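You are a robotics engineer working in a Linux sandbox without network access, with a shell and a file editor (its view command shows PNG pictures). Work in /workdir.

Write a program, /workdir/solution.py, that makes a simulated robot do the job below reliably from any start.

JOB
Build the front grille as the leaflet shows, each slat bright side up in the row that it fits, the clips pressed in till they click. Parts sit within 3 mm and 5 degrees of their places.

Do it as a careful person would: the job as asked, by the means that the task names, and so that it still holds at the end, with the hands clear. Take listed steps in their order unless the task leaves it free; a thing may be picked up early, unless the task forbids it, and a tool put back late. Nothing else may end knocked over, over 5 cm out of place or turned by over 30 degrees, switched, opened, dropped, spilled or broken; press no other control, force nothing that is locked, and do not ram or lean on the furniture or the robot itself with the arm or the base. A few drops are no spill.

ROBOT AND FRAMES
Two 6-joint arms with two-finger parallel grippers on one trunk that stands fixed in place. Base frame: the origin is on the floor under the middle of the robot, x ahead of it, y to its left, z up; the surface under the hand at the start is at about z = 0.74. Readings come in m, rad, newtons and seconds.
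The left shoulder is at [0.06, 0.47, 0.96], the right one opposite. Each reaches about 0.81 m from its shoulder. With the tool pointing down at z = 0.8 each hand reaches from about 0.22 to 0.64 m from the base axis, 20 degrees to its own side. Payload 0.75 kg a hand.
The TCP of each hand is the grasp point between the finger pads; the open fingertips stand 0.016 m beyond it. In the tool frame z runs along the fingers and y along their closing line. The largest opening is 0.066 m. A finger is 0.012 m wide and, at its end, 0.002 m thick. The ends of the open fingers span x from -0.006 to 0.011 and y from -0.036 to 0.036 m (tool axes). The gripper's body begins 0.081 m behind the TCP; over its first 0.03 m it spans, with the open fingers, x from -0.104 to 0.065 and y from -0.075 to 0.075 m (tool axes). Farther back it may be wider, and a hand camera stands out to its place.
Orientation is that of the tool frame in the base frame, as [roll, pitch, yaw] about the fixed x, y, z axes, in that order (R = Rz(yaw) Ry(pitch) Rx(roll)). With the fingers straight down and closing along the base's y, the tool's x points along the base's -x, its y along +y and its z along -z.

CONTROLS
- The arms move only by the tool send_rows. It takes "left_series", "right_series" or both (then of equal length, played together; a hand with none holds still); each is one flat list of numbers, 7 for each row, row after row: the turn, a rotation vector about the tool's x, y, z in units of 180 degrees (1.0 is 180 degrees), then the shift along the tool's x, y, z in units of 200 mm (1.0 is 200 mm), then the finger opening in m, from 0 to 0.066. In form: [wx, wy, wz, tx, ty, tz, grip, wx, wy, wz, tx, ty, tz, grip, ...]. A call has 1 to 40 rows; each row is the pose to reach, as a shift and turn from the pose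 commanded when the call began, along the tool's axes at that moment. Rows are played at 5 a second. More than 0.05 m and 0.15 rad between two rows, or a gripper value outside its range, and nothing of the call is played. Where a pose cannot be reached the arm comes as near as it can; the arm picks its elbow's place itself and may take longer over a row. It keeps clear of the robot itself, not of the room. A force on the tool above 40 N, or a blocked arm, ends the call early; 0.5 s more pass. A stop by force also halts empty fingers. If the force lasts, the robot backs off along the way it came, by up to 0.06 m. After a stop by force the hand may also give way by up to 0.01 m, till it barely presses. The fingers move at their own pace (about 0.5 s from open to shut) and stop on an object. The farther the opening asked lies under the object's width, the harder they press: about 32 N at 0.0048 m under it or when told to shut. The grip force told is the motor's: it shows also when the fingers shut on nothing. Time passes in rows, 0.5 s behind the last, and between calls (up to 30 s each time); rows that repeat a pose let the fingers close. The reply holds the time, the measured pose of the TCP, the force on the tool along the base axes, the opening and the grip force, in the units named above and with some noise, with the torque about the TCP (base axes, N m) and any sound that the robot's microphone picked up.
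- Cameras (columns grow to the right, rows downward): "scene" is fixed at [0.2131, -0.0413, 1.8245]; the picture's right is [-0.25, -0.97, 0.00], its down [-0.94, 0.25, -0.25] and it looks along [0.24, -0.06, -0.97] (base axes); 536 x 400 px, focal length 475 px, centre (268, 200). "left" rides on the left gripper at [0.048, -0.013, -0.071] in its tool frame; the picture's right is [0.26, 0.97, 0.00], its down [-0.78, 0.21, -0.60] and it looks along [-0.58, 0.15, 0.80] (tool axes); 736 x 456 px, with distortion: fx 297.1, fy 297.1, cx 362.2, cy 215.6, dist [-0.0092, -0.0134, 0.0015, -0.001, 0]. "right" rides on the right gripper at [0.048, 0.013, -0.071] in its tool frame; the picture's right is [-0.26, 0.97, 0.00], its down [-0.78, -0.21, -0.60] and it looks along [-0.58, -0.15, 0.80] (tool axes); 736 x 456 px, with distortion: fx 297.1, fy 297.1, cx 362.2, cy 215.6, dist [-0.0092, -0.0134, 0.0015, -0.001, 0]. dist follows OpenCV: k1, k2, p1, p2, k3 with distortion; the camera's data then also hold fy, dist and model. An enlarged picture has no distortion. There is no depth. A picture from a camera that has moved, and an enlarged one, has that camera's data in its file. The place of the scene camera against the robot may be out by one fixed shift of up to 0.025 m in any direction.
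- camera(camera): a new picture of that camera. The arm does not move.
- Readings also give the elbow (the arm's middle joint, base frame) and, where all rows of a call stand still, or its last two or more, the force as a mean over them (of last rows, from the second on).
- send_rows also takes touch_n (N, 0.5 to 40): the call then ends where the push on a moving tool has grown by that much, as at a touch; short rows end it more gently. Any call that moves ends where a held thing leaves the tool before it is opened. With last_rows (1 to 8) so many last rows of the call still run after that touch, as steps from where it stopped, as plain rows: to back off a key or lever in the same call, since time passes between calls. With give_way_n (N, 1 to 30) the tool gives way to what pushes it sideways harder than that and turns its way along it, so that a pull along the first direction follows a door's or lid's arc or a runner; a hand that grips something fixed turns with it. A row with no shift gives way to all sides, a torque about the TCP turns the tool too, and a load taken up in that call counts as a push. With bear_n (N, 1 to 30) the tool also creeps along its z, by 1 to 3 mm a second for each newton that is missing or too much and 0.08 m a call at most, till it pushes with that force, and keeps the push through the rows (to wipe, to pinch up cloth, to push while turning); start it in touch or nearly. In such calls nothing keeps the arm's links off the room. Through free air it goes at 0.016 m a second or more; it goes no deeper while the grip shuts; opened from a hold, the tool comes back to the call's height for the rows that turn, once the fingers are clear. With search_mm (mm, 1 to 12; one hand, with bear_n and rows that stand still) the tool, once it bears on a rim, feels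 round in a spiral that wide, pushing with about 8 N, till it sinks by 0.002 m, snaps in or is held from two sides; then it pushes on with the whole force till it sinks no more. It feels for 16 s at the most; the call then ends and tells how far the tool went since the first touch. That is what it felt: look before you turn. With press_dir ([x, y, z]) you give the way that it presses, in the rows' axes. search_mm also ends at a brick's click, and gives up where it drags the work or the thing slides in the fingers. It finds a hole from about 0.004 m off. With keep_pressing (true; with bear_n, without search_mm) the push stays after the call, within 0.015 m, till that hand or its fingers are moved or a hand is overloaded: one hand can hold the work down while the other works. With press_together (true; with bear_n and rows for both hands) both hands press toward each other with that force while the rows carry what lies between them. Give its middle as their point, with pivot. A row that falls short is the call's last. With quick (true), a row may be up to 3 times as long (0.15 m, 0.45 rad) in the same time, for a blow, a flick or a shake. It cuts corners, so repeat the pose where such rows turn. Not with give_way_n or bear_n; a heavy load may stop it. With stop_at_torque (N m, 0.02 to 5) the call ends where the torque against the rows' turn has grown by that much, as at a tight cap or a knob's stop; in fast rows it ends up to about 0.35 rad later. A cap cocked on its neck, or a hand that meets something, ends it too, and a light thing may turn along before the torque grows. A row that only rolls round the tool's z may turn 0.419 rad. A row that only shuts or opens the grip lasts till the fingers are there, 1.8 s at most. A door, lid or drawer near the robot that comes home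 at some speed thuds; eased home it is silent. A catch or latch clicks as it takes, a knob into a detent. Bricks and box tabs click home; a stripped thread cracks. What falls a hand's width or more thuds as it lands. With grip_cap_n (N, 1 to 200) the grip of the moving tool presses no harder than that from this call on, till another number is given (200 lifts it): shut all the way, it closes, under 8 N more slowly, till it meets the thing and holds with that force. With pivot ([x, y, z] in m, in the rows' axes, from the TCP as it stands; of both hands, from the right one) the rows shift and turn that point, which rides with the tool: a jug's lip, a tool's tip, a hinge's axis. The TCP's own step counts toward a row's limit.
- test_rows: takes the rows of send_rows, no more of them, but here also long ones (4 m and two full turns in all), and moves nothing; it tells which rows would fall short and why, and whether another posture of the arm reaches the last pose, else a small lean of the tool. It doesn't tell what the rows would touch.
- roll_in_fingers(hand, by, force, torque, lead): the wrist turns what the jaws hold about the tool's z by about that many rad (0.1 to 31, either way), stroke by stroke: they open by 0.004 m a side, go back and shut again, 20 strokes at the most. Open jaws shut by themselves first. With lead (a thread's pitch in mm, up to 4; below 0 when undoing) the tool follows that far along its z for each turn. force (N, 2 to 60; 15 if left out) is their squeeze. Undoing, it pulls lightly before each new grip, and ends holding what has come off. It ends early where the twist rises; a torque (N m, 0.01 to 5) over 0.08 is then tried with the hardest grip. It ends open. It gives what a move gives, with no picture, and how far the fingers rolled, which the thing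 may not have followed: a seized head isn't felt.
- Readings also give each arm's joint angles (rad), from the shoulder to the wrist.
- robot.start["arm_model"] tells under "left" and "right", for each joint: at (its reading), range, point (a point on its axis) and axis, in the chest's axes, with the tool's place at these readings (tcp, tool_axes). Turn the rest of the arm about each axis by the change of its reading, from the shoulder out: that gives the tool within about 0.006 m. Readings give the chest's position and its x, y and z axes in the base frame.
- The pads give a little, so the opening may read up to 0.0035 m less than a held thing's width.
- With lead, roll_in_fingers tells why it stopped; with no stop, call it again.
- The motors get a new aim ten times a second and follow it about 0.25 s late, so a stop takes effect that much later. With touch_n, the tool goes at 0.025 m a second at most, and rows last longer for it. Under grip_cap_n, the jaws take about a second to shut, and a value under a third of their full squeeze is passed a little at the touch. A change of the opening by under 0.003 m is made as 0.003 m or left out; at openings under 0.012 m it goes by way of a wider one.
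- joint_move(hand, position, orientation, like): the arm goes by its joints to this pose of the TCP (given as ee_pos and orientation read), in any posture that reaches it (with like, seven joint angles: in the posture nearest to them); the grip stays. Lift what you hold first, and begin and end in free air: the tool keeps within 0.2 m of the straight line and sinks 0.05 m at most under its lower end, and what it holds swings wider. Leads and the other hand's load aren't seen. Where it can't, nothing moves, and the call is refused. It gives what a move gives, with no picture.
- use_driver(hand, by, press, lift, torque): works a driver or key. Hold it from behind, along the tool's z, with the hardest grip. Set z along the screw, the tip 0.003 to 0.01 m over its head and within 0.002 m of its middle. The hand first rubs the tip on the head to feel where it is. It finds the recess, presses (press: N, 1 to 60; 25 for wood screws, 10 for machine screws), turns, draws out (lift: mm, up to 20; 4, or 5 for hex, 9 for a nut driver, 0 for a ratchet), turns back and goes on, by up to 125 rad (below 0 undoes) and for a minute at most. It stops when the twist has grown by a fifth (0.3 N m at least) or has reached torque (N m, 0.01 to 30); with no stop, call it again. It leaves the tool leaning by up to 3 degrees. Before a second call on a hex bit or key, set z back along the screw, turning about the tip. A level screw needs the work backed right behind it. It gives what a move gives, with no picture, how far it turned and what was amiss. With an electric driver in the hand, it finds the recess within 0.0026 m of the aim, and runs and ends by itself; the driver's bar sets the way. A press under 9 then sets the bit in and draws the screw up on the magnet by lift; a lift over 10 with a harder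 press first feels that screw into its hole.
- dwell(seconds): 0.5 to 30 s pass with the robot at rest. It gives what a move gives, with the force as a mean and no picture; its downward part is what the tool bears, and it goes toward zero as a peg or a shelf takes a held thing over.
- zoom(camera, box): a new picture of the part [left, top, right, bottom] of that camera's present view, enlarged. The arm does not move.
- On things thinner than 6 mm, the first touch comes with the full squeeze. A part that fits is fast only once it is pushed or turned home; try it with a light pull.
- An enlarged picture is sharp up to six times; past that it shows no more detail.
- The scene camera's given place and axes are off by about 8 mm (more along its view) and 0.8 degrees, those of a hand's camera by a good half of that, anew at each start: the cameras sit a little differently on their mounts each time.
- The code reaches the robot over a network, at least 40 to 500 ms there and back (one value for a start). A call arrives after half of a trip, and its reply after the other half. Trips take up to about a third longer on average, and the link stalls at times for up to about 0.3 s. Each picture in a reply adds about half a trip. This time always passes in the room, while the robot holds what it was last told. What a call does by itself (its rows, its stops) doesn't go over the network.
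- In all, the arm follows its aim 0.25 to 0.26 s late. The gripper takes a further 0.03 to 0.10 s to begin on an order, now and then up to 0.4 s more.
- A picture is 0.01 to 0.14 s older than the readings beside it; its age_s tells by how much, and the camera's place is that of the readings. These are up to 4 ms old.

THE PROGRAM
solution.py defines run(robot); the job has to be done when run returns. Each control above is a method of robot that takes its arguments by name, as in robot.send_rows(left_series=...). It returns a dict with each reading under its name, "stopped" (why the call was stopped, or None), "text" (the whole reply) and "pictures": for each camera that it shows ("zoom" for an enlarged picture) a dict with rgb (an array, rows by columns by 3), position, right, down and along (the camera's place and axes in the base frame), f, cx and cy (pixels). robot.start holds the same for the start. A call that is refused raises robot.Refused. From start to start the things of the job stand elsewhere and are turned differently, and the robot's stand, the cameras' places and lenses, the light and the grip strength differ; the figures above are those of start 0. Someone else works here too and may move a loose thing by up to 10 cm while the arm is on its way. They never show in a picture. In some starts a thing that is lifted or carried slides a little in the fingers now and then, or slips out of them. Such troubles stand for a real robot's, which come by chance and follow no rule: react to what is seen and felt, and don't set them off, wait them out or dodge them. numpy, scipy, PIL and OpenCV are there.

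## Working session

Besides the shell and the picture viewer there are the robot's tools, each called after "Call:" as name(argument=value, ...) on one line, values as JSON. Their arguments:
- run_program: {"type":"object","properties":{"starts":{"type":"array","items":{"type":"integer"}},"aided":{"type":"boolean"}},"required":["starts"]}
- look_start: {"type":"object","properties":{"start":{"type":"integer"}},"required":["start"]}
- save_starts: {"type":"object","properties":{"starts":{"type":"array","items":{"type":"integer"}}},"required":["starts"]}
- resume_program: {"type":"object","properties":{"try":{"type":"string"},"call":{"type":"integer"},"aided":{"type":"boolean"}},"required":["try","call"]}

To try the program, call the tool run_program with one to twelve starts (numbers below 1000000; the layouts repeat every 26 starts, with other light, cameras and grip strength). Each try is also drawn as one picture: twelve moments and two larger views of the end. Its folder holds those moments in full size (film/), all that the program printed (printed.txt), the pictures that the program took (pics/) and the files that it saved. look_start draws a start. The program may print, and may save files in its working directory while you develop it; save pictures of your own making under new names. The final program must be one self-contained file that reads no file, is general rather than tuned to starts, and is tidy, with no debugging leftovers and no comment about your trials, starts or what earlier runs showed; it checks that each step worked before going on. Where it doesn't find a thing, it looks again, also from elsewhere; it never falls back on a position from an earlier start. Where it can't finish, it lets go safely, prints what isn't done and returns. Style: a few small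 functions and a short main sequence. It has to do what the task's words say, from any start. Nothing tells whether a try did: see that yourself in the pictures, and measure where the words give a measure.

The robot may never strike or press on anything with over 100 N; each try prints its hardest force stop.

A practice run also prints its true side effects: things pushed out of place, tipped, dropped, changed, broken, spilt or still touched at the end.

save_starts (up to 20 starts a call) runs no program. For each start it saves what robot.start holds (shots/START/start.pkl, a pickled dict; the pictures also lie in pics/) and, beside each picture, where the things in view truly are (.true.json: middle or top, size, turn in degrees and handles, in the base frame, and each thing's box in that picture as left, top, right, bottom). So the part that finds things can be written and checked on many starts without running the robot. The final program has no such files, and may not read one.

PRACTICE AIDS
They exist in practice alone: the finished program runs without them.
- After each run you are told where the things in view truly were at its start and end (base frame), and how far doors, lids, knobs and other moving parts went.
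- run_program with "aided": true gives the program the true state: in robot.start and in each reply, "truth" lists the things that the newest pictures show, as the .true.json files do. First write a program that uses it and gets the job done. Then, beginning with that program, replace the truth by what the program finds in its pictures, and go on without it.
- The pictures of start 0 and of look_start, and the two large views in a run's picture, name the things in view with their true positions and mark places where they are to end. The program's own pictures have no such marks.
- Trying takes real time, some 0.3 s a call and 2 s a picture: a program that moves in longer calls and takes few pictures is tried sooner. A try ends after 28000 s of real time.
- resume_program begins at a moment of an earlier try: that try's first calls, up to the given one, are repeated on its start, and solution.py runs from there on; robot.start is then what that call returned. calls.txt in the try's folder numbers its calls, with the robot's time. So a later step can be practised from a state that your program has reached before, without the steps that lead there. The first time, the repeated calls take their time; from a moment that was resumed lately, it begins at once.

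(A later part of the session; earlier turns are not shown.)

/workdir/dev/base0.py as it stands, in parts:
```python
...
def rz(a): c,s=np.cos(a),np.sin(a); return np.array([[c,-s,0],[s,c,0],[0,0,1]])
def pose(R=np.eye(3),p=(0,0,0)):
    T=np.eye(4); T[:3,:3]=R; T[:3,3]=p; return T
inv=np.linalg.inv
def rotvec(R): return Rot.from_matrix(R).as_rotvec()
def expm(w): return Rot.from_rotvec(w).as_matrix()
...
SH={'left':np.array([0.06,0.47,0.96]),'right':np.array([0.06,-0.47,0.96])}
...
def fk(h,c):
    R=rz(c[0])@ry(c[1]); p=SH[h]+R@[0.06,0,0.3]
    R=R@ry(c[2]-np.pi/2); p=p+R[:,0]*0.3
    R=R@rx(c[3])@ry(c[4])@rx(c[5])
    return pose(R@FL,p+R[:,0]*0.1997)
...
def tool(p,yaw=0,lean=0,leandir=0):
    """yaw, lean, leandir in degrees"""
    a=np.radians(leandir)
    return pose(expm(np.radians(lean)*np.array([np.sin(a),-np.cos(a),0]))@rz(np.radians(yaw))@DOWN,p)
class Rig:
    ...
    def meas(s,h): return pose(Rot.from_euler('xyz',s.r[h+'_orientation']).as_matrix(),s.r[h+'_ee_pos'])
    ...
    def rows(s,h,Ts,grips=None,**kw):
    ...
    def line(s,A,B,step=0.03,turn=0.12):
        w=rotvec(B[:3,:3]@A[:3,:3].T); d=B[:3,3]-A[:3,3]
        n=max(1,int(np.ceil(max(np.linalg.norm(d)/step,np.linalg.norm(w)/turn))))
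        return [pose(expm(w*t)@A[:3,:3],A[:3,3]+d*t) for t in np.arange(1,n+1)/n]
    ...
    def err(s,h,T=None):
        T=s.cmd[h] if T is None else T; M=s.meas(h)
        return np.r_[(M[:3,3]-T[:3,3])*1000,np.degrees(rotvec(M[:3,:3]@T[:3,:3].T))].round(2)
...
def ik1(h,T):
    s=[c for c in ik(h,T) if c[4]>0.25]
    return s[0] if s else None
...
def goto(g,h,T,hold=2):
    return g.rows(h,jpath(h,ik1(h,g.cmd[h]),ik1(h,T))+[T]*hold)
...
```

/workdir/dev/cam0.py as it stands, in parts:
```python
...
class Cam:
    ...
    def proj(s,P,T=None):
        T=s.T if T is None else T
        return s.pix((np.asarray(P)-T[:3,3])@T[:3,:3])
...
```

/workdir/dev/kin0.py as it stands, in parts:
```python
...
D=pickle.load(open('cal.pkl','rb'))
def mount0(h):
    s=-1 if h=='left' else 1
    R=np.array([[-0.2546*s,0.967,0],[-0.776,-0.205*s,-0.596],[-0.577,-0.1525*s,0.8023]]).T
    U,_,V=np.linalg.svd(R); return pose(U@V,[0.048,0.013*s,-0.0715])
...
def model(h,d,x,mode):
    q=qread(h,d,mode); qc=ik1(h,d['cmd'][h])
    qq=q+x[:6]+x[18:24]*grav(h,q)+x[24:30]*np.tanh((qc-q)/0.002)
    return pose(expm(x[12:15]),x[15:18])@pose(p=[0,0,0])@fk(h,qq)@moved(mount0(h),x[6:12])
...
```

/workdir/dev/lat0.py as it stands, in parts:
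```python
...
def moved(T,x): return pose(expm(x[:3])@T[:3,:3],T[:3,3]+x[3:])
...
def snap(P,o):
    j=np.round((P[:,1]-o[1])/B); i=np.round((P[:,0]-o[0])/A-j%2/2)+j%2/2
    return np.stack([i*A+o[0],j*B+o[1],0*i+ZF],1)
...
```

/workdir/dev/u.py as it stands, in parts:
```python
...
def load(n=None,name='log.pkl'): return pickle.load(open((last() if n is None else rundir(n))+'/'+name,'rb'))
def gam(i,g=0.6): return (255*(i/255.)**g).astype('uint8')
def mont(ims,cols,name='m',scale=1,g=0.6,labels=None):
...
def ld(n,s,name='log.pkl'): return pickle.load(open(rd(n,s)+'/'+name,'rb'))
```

```bash
cd /workdir/dev; cat > kin1.py <<'EOF'
from kin0 import *
def fit(h,L,sig,mode):
    sig=np.array(sig)
    def res(x):
        o=[]
        for d in L:
            W=model(h,d,x*sig,mode); o+=[*rotvec(W[:3,:3]@d['W'][:3,:3].T)/0.0006,*(W-d['W'])[:3,3]/0.00015]
        return np.r_[o,x]
    r=least_squares(res,np.zeros(30),loss='soft_l1',f_scale=2); e=r.fun[:-30].reshape(-1,6)*np.r_[[0.0006*57.3]*3,[.15]*3]; 
    return r.x*sig,e
for (s,h),L in D.items():
    Ms=[inv(pose(Rot.from_euler('xyz',d['read'][h+'_orientation']).as_matrix(),d['read'][h+'_ee_pos']))@d['C'] for d in L]
    M=np.mean(Ms,0); U,_,V=np.linalg.svd(M[:3,:3]); M[:3,:3]=U@V
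    for d in L: d['M']=M
    b=[.1]*6+[.05]*3+[.02]*3+[.02,.02,.01,.01,.01,.01]
    x,e=fit(h,L,b+[1e-7]*12,2)
    for d,ee in zip(L,e):
        if abs(ee[3:]).max()>3:
            v=d['F'][:3,:3].T@ee[3:]/1000; v=snap(v[None],(0,0))[0]*[1,1,0]; d['W'][:3,3]+=d['F'][:3,:3]@v
    print(s,h)
    for name,sig,mode in (('q',b+[1e-7]*12,0),('ee',b+[1e-7]*12,1),('cam',b+[1e-7]*12,2),('sag',b+[.05]*6+[1e-7]*6,2),('play',b+[.05]*6+[.01]*6,2)):
        x,e=fit(h,L,sig,mode)
        print('  ',name,'rms deg',e[:,:3].std(0).round(3),'mm',e[:,3:].std(0).round(2))
        if name=='cam': print('      off',np.degrees(x[:6]).round(2),'base',np.degrees(x[12:15]).round(2),((pose(expm(x[12:15]),x[15:18])@np.r_[SH[h],1])[:3]-SH[h])*1000)
    print('      sag',(x[19:23]*1000).round(2),'play',(x[24:]*1000).round(1))
pickle.dump(D,open('cal2.pkl','wb'))
EOF
python3 kin1.py
```

```text
0 left
   q rms deg [0.044 0.037 0.064] mm [0.22 0.27 0.23]
   ee rms deg [0.024 0.04  0.052] mm [0.16 0.13 0.18]
   cam rms deg [0.027 0.028 0.042] mm [0.19 0.2  0.17]
      off [ 1.25  0.06  0.19 -3.32 -2.31  1.53] base [-0.04 -0.19  0.22] [-13.192    0.9318   0.5208]
   sag rms deg [0.028 0.033 0.039] mm [0.17 0.2  0.13]
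   play rms deg [0.029 0.032 0.035] mm [0.17 0.18 0.13]
      sag [-0.37  1.18  2.31  2.19] play [-0.1  0.1  0.   0.3  0.1 -0.2]
0 right
   q rms deg [0.079 0.049 0.064] mm [0.27 0.24 0.34]
   ee rms deg [0.061 0.057 0.029] mm [0.24 0.15 0.19]
   cam rms deg [0.046 0.047 0.019] mm [0.24 0.2  0.22]
      off [ 0.36 -0.56  0.67  0.06  0.16  2.59] base [-0.01  0.2   0.07] [ 6.7414 -2.3831  0.5105]
   sag rms deg [0.043 0.043 0.018] mm [0.25 0.2  0.21]
   play rms deg [0.045 0.044 0.021] mm [0.23 0.19 0.2 ]
      sag [-0.07  0.36 -0.81 -2.55] play [-0.2  0.  -0.1 -0.2 -0.3 -0.1]
9 left
   q rms deg [0.061 0.062 0.06 ] mm [0.37 0.23 0.38]
   ee rms deg [0.062 0.063 0.054] mm [0.28 0.2  0.2 ]
   cam rms deg [0.05  0.062 0.031] mm [0.31 0.23 0.15]
      off [-0.2   0.88  0.06  1.56  0.12 -0.26] base [-0.05 -0.8  -0.31] [ 2.3043 -0.2723 -0.4876]
   sag rms deg [0.049 0.058 0.03 ] mm [0.3  0.23 0.15]
   play rms deg [0.048 0.057 0.03 ] mm [0.31 0.23 0.13]
      sag [-0.12 -0.16  1.58  0.27] play [ 0.  -0.2 -0.2 -1.2 -0.4 -0.1]
9 right
   q rms deg [0.062 0.047 0.05 ] mm [0.28 0.19 0.25]
   ee rms deg [0.055 0.043 0.042] mm [0.22 0.2  0.22]
   cam rms deg [0.042 0.031 0.034] mm [0.15 0.13 0.18]
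      off [-0.89  0.02 -0.04  2.91 -0.69 -0.51] base [ 0.11  0.01 -0.09] [-3.4443 -2.4771  0.155 ]
   sag rms deg [0.041 0.031 0.034] mm [0.15 0.13 0.17]
   play rms deg [0.04  0.029 0.032] mm [0.15 0.13 0.17]
      sag [-0.02  0.71 -0.91 -1.27] play [-0.   0.2 -0.1 -0.  -0.  -0.2]
10 left
   q rms deg [0.069 0.055 0.048] mm [0.22 0.22 0.44]
   ee rms deg [0.054 0.041 0.031] mm [0.18 0.24 0.16]
   cam rms deg [0.038 0.035 0.011] mm [0.18 0.19 0.15]
      off [-0.02 -0.12 -0.56  0.22  0.57  3.6 ] base [0.03 0.44 0.19] [-1.9093 -1.8719 -0.7347]
   sag rms deg [0.037 0.035 0.011] mm [0.18 0.19 0.15]
   play rms deg [0.037 0.036 0.012] mm [0.18 0.18 0.15]
      sag [-0.    0.53  1.09  0.61] play [ 0.  -0.  -0.1  0.2  0.   0.1]
10 right
   q rms deg [0.086 0.035 0.045] mm [0.34 0.27 0.37]
   ee rms deg [0.063 0.042 0.041] mm [0.15 0.21 0.16]
   cam rms deg [0.045 0.032 0.023] mm [0.19 0.21 0.14]
      off [ 0.73  0.33  0.15 -1.79 -2.7  -0.21] base [-0.1  -0.51  0.  ] [-8.4023 -0.1561 -0.5579]
   sag rms deg [0.036 0.036 0.023] mm [0.2  0.19 0.11]
   play rms deg [0.036 0.035 0.023] mm [0.2  0.18 0.11]
      sag [ 0.34  0.42  0.33 -1.64] play [ 0.   0.2  0.1 -0.2  4.8  0.2]
15 left
   q rms deg [0.063 0.072 0.087] mm [0.37 0.36 0.31]
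   ee rms deg [0.064 0.058 0.072] mm [0.29 0.27 0.22]
   cam rms deg [0.047 0.062 0.072] mm [0.3  0.25 0.21]
      off [-0.75  0.08  0.01  4.48  3.79  0.68] base [ 0.43 -0.1  -0.2 ] [ 7.6195 -6.4308  0.0025]
   sag rms deg [0.043 0.05  0.073] mm [0.26 0.24 0.18]
   play rms deg [0.045 0.047 0.073] mm [0.26 0.22 0.16]
      sag [-0.38  1.05  6.09  0.03] play [-0.1 -0.2  0.1  3.5 -0.4  0.3]
15 right
   q rms deg [0.054 0.059 0.054] mm [0.26 0.33 0.34]
   ee rms deg [0.034 0.071 0.045] mm [0.24 0.19 0.18]
   cam rms deg [0.038 0.058 0.036] mm [0.24 0.17 0.2 ]
      off [-1.08 -0.51 -0.31  5.23  1.17  0.78] base [ 0.43  0.58 -0.08] [ 6.6441 -6.816  -0.9955]
   sag rms deg [0.031 0.055 0.034] mm [0.23 0.16 0.2 ]
   play rms deg [0.03  0.054 0.033] mm [0.23 0.16 0.19]
      sag [ 0.31 -0.53 -0.42 -1.6 ] play [-0.1  0.1  0.  -0.1  0.1 -0.3]
```

```bash
cd /workdir/dev; python3 -c "
from u import *
L=ld(8,9)
f=[p['rgb'] for p in L if p['tag']=='fz']
print([p['read'][p['cam']+'_grip_width'] for p in L if p['tag']=='fz'])
mont([f[i] for i in (0,2,5,7)],2,'a',1,g=0.5)
"
```

```text
[0.0659, 0.04, 0.02, 0.008, 0.0659, 0.0659, 0.04, 0.02, 0.008, 0.0659]
```

View /workdir/tmp/a.png

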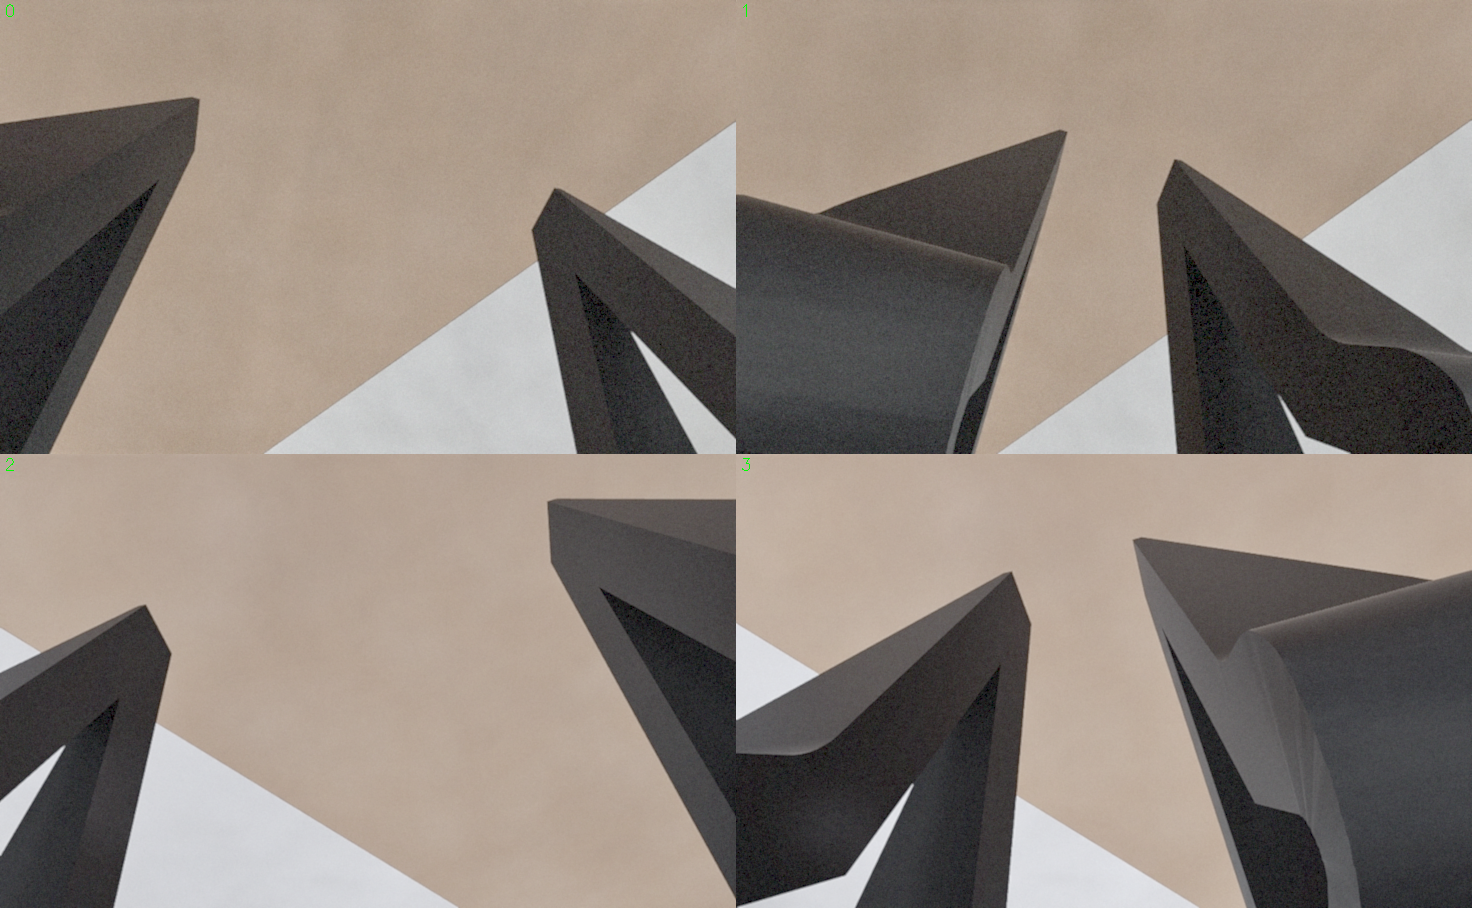

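```bash
cd /workdir/dev; cat > fing0.py <<'EOF'
from kin0 import *
from u import *
D=pickle.load(open('cal2.pkl','rb'))
def fit(h,L,sig,mode):
    sig=np.array(sig)
    def res(x):
        o=[]
        for d in L:
            W=model(h,d,x*sig,mode); o+=[*rotvec(W[:3,:3]@d['W'][:3,:3].T)/0.0006,*(W-d['W'])[:3,3]/0.00015]
        return np.r_[o,x]
    return least_squares(res,np.zeros(30),loss='soft_l1',f_scale=2).x*sig
b=[.1]*6+[.05,.05,1e-6]+[.02]*3+[.02,.02,.01,.01,.01,.01]+[1e-7]*12
MM={k:moved(mount0(k[1]),fit(k[1],L,b,2)[6:12]) for k,L in D.items()}
def segs(g,w):
    x1,x2,zt,x3,x4,y4,x5,y5,y0,y3=g/1000; o=[]
    for s in (1,-1):
        P=np.array([[x1,0,zt],[x2,0,zt],[x3,y3,-0.03],[x4,y4,zt],[x5,y5,-0.01]]); P[:,1]=(P[:,1]+w/2+y0)*s
        o+=[(P[0],P[1],s),(P[1],P[2],s),(P[4],P[3],s)]
    return o
def pts(g,w):
    P=[];Q=[]
    for a,b,s in segs(g,w):
        t=np.linspace(0.12,0.88,12)[:,None]; P.append(a+(b-a)*t); Q.append(a+(b-a)*(t+0.01*s))
    return np.vstack(P),np.vstack(Q)
def measure(c,T,P,Q,R):
    uv=c.proj(P,T); d=c.proj(Q,T)-uv; d/=np.linalg.norm(d,axis=1)[:,None]; n=np.stack([-d[:,1],d[:,0]],1)
    t=np.arange(-R,R+0.1,0.5); X=(uv[:,None]+t[:,None]*n[:,None]).astype('float32')
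    v=cv2.remap(cv2.GaussianBlur(c.gray,(0,0),0.8),X[...,0],X[...,1],cv2.INTER_LINEAR,borderValue=float('nan'))
    gr=np.nan_to_num(np.gradient(v,axis=1)); k=np.clip(gr.argmax(1),1,len(t)-2); i=np.arange(len(k))
    off=t[k]+0.25*(gr[i,k+1]-gr[i,k-1])/(2*gr[i,k]-gr[i,k+1]-gr[i,k-1]+1e-6)
    return uv+off[:,None]*n,n,gr[i,k]>5
V=[]
for s in (0,9,10,15):
    for p in ld(8,s):
        if p['tag']=='fz' and p['read'][p['cam']+'_grip_width']>0.03: V.append(((s,p['cam']),Cam(p),p['read'][p['cam']+'_grip_width']))
keys=list(MM); x=np.r_[9,-3,16,-12,9,2,18,12,0,0,np.zeros(48)].astype(float)
def MT(x,k): 
    y=x[10+6*keys.index(k):][:6]; return pose(rz(y[2]/100))@moved(MM[k],np.r_[y[0]/100,y[1]/100,0,y[3:]/1000])
for R in (40,25,10,4,3):
    O=[measure(c,MT(x,k),*pts(x[:10],w),R) for k,c,w in V]
    def res(x):
        return np.r_[np.concatenate([((c.proj(pts(x[:10],w)[0],MT(x,k))-u)*n).sum(1)*ok for (k,c,w),(u,n,ok) in zip(V,O)]),(x[10:].reshape(-1,6)/[.1,.1,1,.3,.3,.3]).ravel()*0.5]
    r=least_squares(res,x,loss='soft_l1',f_scale=0.5); x=r.x
    print(R,x[:10].round(2),np.median(abs(r.fun)),np.mean([o[2].mean() for o in O]))
print(x[10:].reshape(-1,6).round(2))
for k in keys: print(k,(MT(x,k)-mount0(k[1]))[:3,3]*1000,np.degrees(rotvec(MT(x,k)[:3,:3]@mount0(k[1])[:3,:3].T)))
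ims=[]
for k,c,w in V[::4][:6]:
    im=gam(c.rgb).copy()
    for u in c.proj(pts(x[:10],w)[0],MT(x,k)): cv2.circle(im,u.round().astype(int),2,(255,0,0),-1)
    ims.append(im)
mont(ims,3,'a',0.6,g=1)
EOF
python3 fing0.py
```

```text
40 [  2.27  -1.51  15.82 -17.08   8.25   2.43  13.28  15.26  -0.07   3.97] 0.1271294288074421 0.9895833333333334
25 [  5.54  -1.49  15.73 -17.87   8.31   2.07  13.57  12.96  -0.13   4.55] 0.09682245163517367 0.9785879629629631
10 [122.73  -1.5   15.73 -17.83   8.26   2.19  13.51  13.24  -0.13   4.53] 0.0899151493592533 0.9820601851851851
4 [122.73 -30.01 -64.11 -17.95  24.6   28.45  13.52   5.35   7.78  -3.32] 0.03858994591638165 0.6487268518518517
3 [122.73 -30.01 -64.11 -17.95  24.6   28.45  13.52   5.35   7.78  -3.32] 0.0 0.0
[[ 0. -0. -0. -0.  0.  0.]
 [-0.  0. -0. -0. -0.  0.]
 [-0. -0.  0.  0. -0.  0.]
 [ 0.  0. -0. -0. -0.  0.]
 [ 0.  0.  0. -0. -0.  0.]
 [ 0. -0. -0. -0.  0.  0.]
 [ 0. -0.  0. -0. -0. -0.]
 [-0. -0. -0.  0. -0.  0.]]
(0, 'left') [ 2.3487  2.5752 -2.7495] [ 0.4358 -0.0012 -0.    ]
(0, 'right') [-2.3555  1.0647  9.6028] [-0.0156 -0.0205 -0.    ]
(9, 'left') [ 4.4879 -4.089  -8.1413] [ 0.0869 -0.0234  0.    ]
(9, 'right') [-5.6218  0.0943 -0.8174] [ 0.2779  0.1838 -0.    ]
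(10, 'left') [ 4.7802  0.0279 -1.4283] [-0.0982 -0.0378  0.    ]
(10, 'right') [-0.9769  0.4202 -7.464 ] [-0.4906 -0.1225 -0.    ]
(15, 'left') [ 4.589  -2.171  -5.9068] [-0.4746 -0.0918  0.    ]
(15, 'right') [ 1.3802 -2.3719  0.3148] [ 0.0015 -0.6411 -0.    ]
```

View /workdir/tmp/a.png

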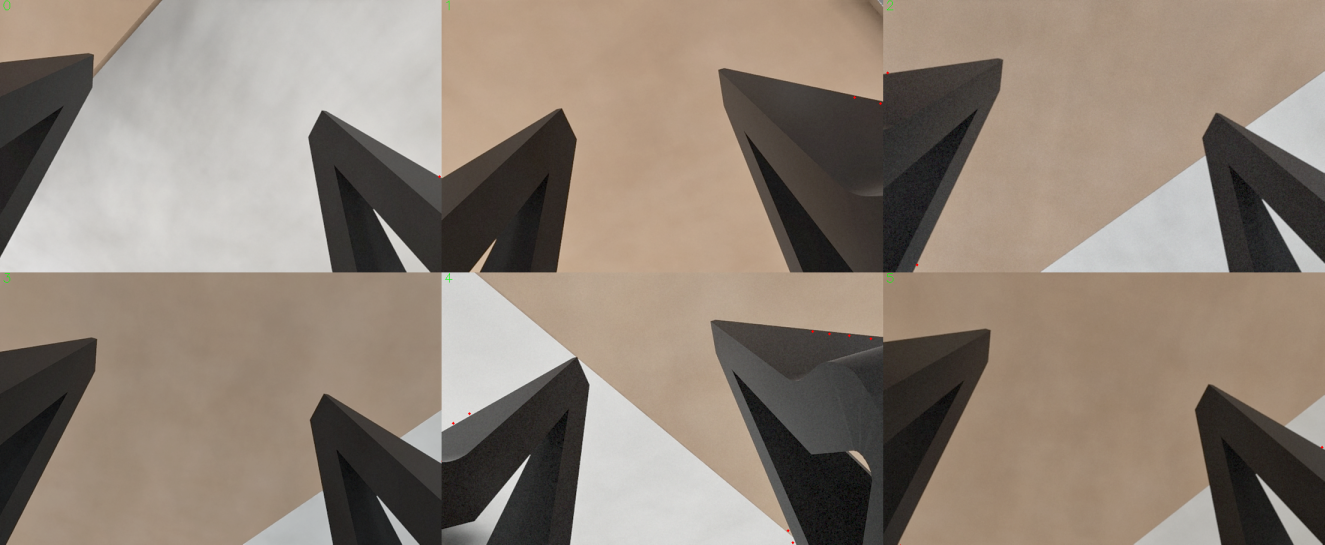

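```bash
cd /workdir/dev; sed -i 's/x1,x2,zt,x3,x4,y4,x5,y5,y0,y3=g\/1000; o=\[\]/x1,x2,zt,x3,x4,y4,x5,y5,y0,y3=g\/1000; o=[]; x1=0.0075/; s/\.ravel()\*0.5\]/.ravel()*0.5,x[0]-9]/' fing0.py; python3 fing0.py
```

```text
40 [  9.    -1.49  15.86 -17.03   8.26   2.45  13.31  15.27  -0.06   3.95] 0.12875534893602714 0.9895833333333334
25 [  9.    -1.53  15.73 -17.8    8.29   2.08  13.55  12.98  -0.11   4.5 ] 0.10781082452071249 0.9780092592592592
10 [  9.    -1.52  15.74 -17.79   8.28   2.16  13.51  13.24  -0.11   4.49] 0.10710878818311884 0.9820601851851851
4 [  9.    -1.52  15.74 -17.78   8.29   2.14  13.52  13.21  -0.11   4.49] 0.10459910032465841 0.9820601851851851
3 [  9.    -1.51  15.73 -17.79   8.3    2.13  13.51  13.25  -0.11   4.5 ] 0.10690531591654541 0.9820601851851851
[[-0.1  -0.01  0.19  0.21 -0.24 -0.1 ]
 [ 0.06 -0.08  0.24 -0.29  0.14 -0.1 ]
 [-0.06  0.04 -0.58  0.09 -0.09  0.56]
 [ 0.11 -0.05  0.44 -0.04 -0.24 -0.17]
 [-0.05  0.09 -0.42  0.22  0.09  0.28]
 [ 0.05 -0.06  1.08  0.22 -0.18 -0.47]
 [-0.04  0.06 -0.89 -0.38  0.16  0.13]
 [ 0.11  0.    0.29 -0.16  0.21  0.  ]]
(0, 'left') [ 2.5802  2.4372 -2.8533] [ 0.3791 -0.0087  0.1116]
(0, 'right') [-2.6789  1.3161  9.5028] [ 0.0169 -0.0678  0.1375]
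(9, 'left') [ 4.4813 -4.4827 -7.5771] [ 0.0518  0.0002 -0.3299]
(9, 'right') [-5.7156  0.0354 -0.9881] [0.3433 0.1572 0.2513]
(10, 'left') [ 4.9437 -0.1104 -1.1444] [-0.1255  0.0112 -0.243 ]
(10, 'right') [-0.9028  0.7518 -7.9387] [-0.4613 -0.1608  0.6169]
(15, 'left') [ 4.0791 -2.4687 -5.7754] [-0.4958 -0.057  -0.507 ]
(15, 'right') [ 1.1913 -2.0142  0.3195] [ 0.0674 -0.6397  0.1668]
```

View /workdir/tmp/a.png

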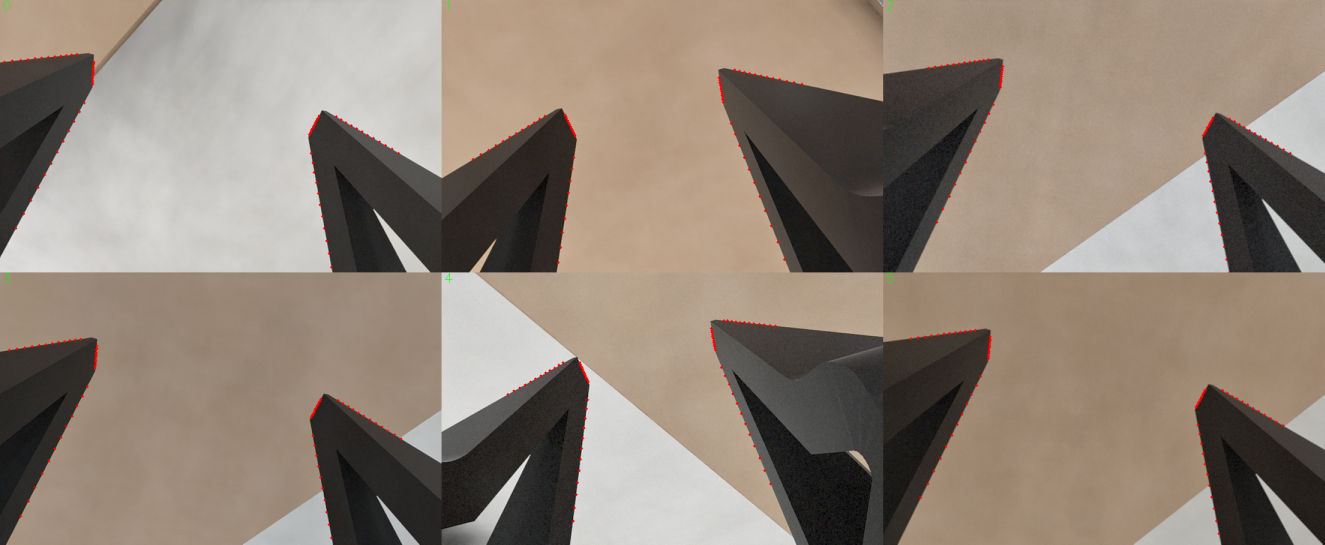

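```bash
cd /workdir/dev; cat base0.py - > ../solution.py <<'EOF'
def sync(g,h,T):
    g.r=g.robot.joint_move(hand=h,position=[float(v) for v in T[:3,3]],orientation=[float(v) for v in Rot.from_matrix(T[:3,:3]).as_euler('xyz')],like=[float(v) for v in g.r[h+'_joint angles']]); g.cmd[h]=T
def run(robot):
    g=Rig(robot); out=[]
    rec=lambda h,tag: out.append((h,tag,ik1(h,g.cmd[h]),ik1(h,g.meas(h)),g.q(h),g.r['t'],g.r[h+'_wrist_force']))
    for h,s in (('left',1),('right',-1)):
        sync(g,h,g.meas(h)); rec(h,'sync'); print(g.r['text'][:60],g.r['stopped'],g.err(h))
        for T in (tool([0.42,s*0.3,0.85],0),tool([0.5,s*0.0,0.85],-s*60,30,-s*50)):
            goto(g,h,T); q=ik1(h,T); rec(h,'go')
            for d in [0.005]*8+[-0.005]*16+[0.005]*8+[0,0,0]+[-0.04,0,0.04,0]:
                q=q+d; g.rows(h,[fk(h,q)]); rec(h,'st')
        goto(g,h,tool([0.3,s*0.5,1.0],0))
    pickle.dump(out,open('log.pkl','wb'))
EOF
```

```text
(no output)
```

Call:
run_program(starts=[1,15], aided=true)

```text
start 1: the program crashed; ended at 66 s after 78 calls; force stops 0; side effects: none; picture: runs/009_start1/film.png
truly, at the start (base frame, m): grille frame middle [0.411, -0.13, 0.755], turned -92.0 degrees; shortest grille slat middle [0.44, 0.135, 0.76], turned 0.0 degrees; short grille slat middle [0.456, 0.309, 0.748], turned -174.0 degrees; medium grille slat middle [0.44, 0.095, 0.76], turned 0.0 degrees; long grille slat middle [0.44, 0.175, 0.76], turned 0.0 degrees; longest grille slat middle [0.44, 0.215, 0.76], turned 0.0 degrees; grille surround middle [0.466, -0.547, 0.747], turned -94.0 degrees; push clip middle [0.565, 0.005, 0.766], turned -89.0 degrees; push clip middle [0.569, -0.068, 0.752], turned 176.0 degrees; push clip middle [0.566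, -0.105, 0.766], turned -89.0 degrees; push clip middle [0.637, -0.249, 0.747], turned 51.0 degrees; slat rest middle [0.44, 0.175, 0.746], turned 0.0 degrees; clip stand middle [0.566, -0.077, 0.757], turned -89.0 degrees
truly, at the end (base frame, m): grille frame middle [0.411, -0.13, 0.755], turned -92.0 degrees; shortest grille slat middle [0.44, 0.135, 0.76], turned 0.0 degrees; short grille slat middle [0.456, 0.309, 0.748], turned -174.0 degrees; medium grille slat middle [0.44, 0.095, 0.76], turned 0.0 degrees; long grille slat middle [0.44, 0.175, 0.76], turned 0.0 degrees; longest grille slat middle [0.44, 0.215, 0.76], turned 0.0 degrees; grille surround middle [0.466, -0.547, 0.747], turned -94.0 degrees; push clip middle [0.565, 0.005, 0.766], turned -89.0 degrees; push clip middle [0.566, -0.105, 0.766], turned -89.0 degrees; push clip middle [0.637, -0.249, 0.747], turned 51.0 degrees; clip stand middle [0.566, -0.077, 0.757], turned -89.0 degrees; slat rest middle [0.44, 0.175, 0.746], turned 0.0 degrees; leaflet middle [0.796, -0.131, 0.873], turned -92.0 degrees
t: 0.8
left_ee_pos: [0.347, 0.0598, 0.9688]
left_orientation None [-0.4   0.3  -4.6   0.46  0.4  -0.01]
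Traceback (most recent call last):
  File "solution.py", line 97, in run
    q=q+d; g.rows(h,[fk(h,q)]); rec(h,'st')
           ~~~~~~^^^^^^^^^^^^^
  File "solution.py", line 54, in rows
    s.r=s.robot.send_rows(**{h+'_series':[float(x) for x in v]},**kw)
        ~~~~~~~~~~~~~~~~~^^^^^^^^^^^^^^^^^^^^^^^^^^^^^^^^^^^^^^^^^^^^
Refused: row 1 steps farther than a row can; nothing moved

start 15: the program crashed; ended at 67 s after 78 calls; force stops 0; side effects: none; picture: runs/009_start15/film.png
truly, at the start (base frame, m): grille frame middle [0.398, 0.036, 0.755], turned -96.0 degrees; shortest grille slat middle [0.504, 0.347, 0.76], turned -8.0 degrees; short grille slat middle [0.554, 0.499, 0.755], turned 7.0 degrees; medium grille slat middle [0.499, 0.308, 0.76], turned -8.0 degrees; long grille slat middle [0.51, 0.387, 0.76], turned -8.0 degrees; longest grille slat middle [0.515, 0.426, 0.76], turned -8.0 degrees; grille surround middle [0.492, -0.412, 0.747], turned -47.0 degrees; push clip middle [0.587, 0.217, 0.747], turned 15.0 degrees; push clip middle [0.589, 0.096, 0.766], turned -95.0 degrees; push clip middle [0.584, 0.041, 0.766], turned -95.0 degrees; push clip middle [0.558, -0.035, 0.749], turned 9.0 degrees; slat rest middle [0.51, 0.387, 0.746], turned -8.0 degrees; clip stand middle [0.587, 0.069, 0.757], turned -95.0 degrees
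truly, at the end (base frame, m): grille frame middle [0.398, 0.036, 0.755], turned -96.0 degrees; shortest grille slat middle [0.504, 0.347, 0.76], turned -8.0 degrees; short grille slat middle [0.554, 0.499, 0.755], turned 7.0 degrees; medium grille slat middle [0.499, 0.308, 0.76], turned -8.0 degrees; long grille slat middle [0.51, 0.387, 0.76], turned -8.0 degrees; longest grille slat middle [0.515, 0.426, 0.76], turned -8.0 degrees; grille surround middle [0.492, -0.412, 0.747], turned -47.0 degrees; push clip middle [0.587, 0.217, 0.747], turned 15.0 degrees; push clip middle [0.589, 0.096, 0.766], turned -95.0 degrees; push clip middle [0.558, -0.035, 0.749], turned 9.0 degrees; clip stand middle [0.587, 0.069, 0.757], turned -95.0 degrees; leaflet middle [0.814, 0.01, 0.873], turned -89.0 degrees; slat rest middle [0.51, 0.387, 0.746], turned -8.0 degrees
t: 0.8
left_ee_pos: [0.4008, 0.264, 1.0188]
left_orientation None [ 0.1   0.3  -2.9   0.23  0.29 -0.  ]
Traceback (most recent call last):
  File "solution.py", line 97, in run
    q=q+d; g.rows(h,[fk(h,q)]); rec(h,'st')
           ~~~~~~^^^^^^^^^^^^^
  File "solution.py", line 54, in rows
    s.r=s.robot.send_rows(**{h+'_series':[float(x) for x in v]},**kw)
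        ~~~~~~~~~~~~~~~~~^^^^^^^^^^^^^^^^^^^^^^^^^^^^^^^^^^^^^^^^^^^^
Refused: row 1 steps farther than a row can; nothing moved
```

```bash
cd /workdir/dev; python3 -c "import matplotlib" ; python3 -c "
from u import *
ims=[]
for s in (1,15):
    L=ld(9,s)
    for h in ('left','right'):
        R=[r for r in L if r[0]==h and r[1]!='sync']
        for b in (R[:40],R[40:]):
            for j in range(6):
                im=np.full((150,250,3),255,'uint8'); c=np.array([r[2][j] for r in b]); q=np.array([r[3][j] for r in b])
                for y in (-20,-10,0,10,20): cv2.line(im,(0,75-int(y*2.5)),(250,75-int(y*2.5)),(200,200,200) if y else (0,0,0))
                P=np.stack([125+(c-c[0])*2700,75-(c-q)*2500],1).astype(int)
                cv2.polylines(im,[P[:36]],False,(0,0,255)); 
                for p in P[:36]: cv2.circle(im,p,2,(0,0,255))
                for p in P[36:]: cv2.circle(im,p,3,(255,0,0),-1)
                im[:,0]=0; im[0]=0; ims.append(im)
mont(ims,6,'a',g=1,labels=['']*99)
"
```

```text
Traceback (most recent call last):
  File "<string>", line 1, in <module>
    import matplotlib
ModuleNotFoundError: No module named 'matplotlib'
Traceback (most recent call last):
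  File "<string>", line 5, in <module>
    L=ld(9,s)
  File "/workdir/dev/u.py", line 18, in ld
    def ld(n,s,name='log.pkl'): return pickle.load(open(rd(n,s)+'/'+name,'rb'))
                                                   ~~~~^^^^^^^^^^^^^^^^^^^^^^^
FileNotFoundError: [Errno 2] No such file or directory: '/workdir/runs/009_start1/log.pkl'
```

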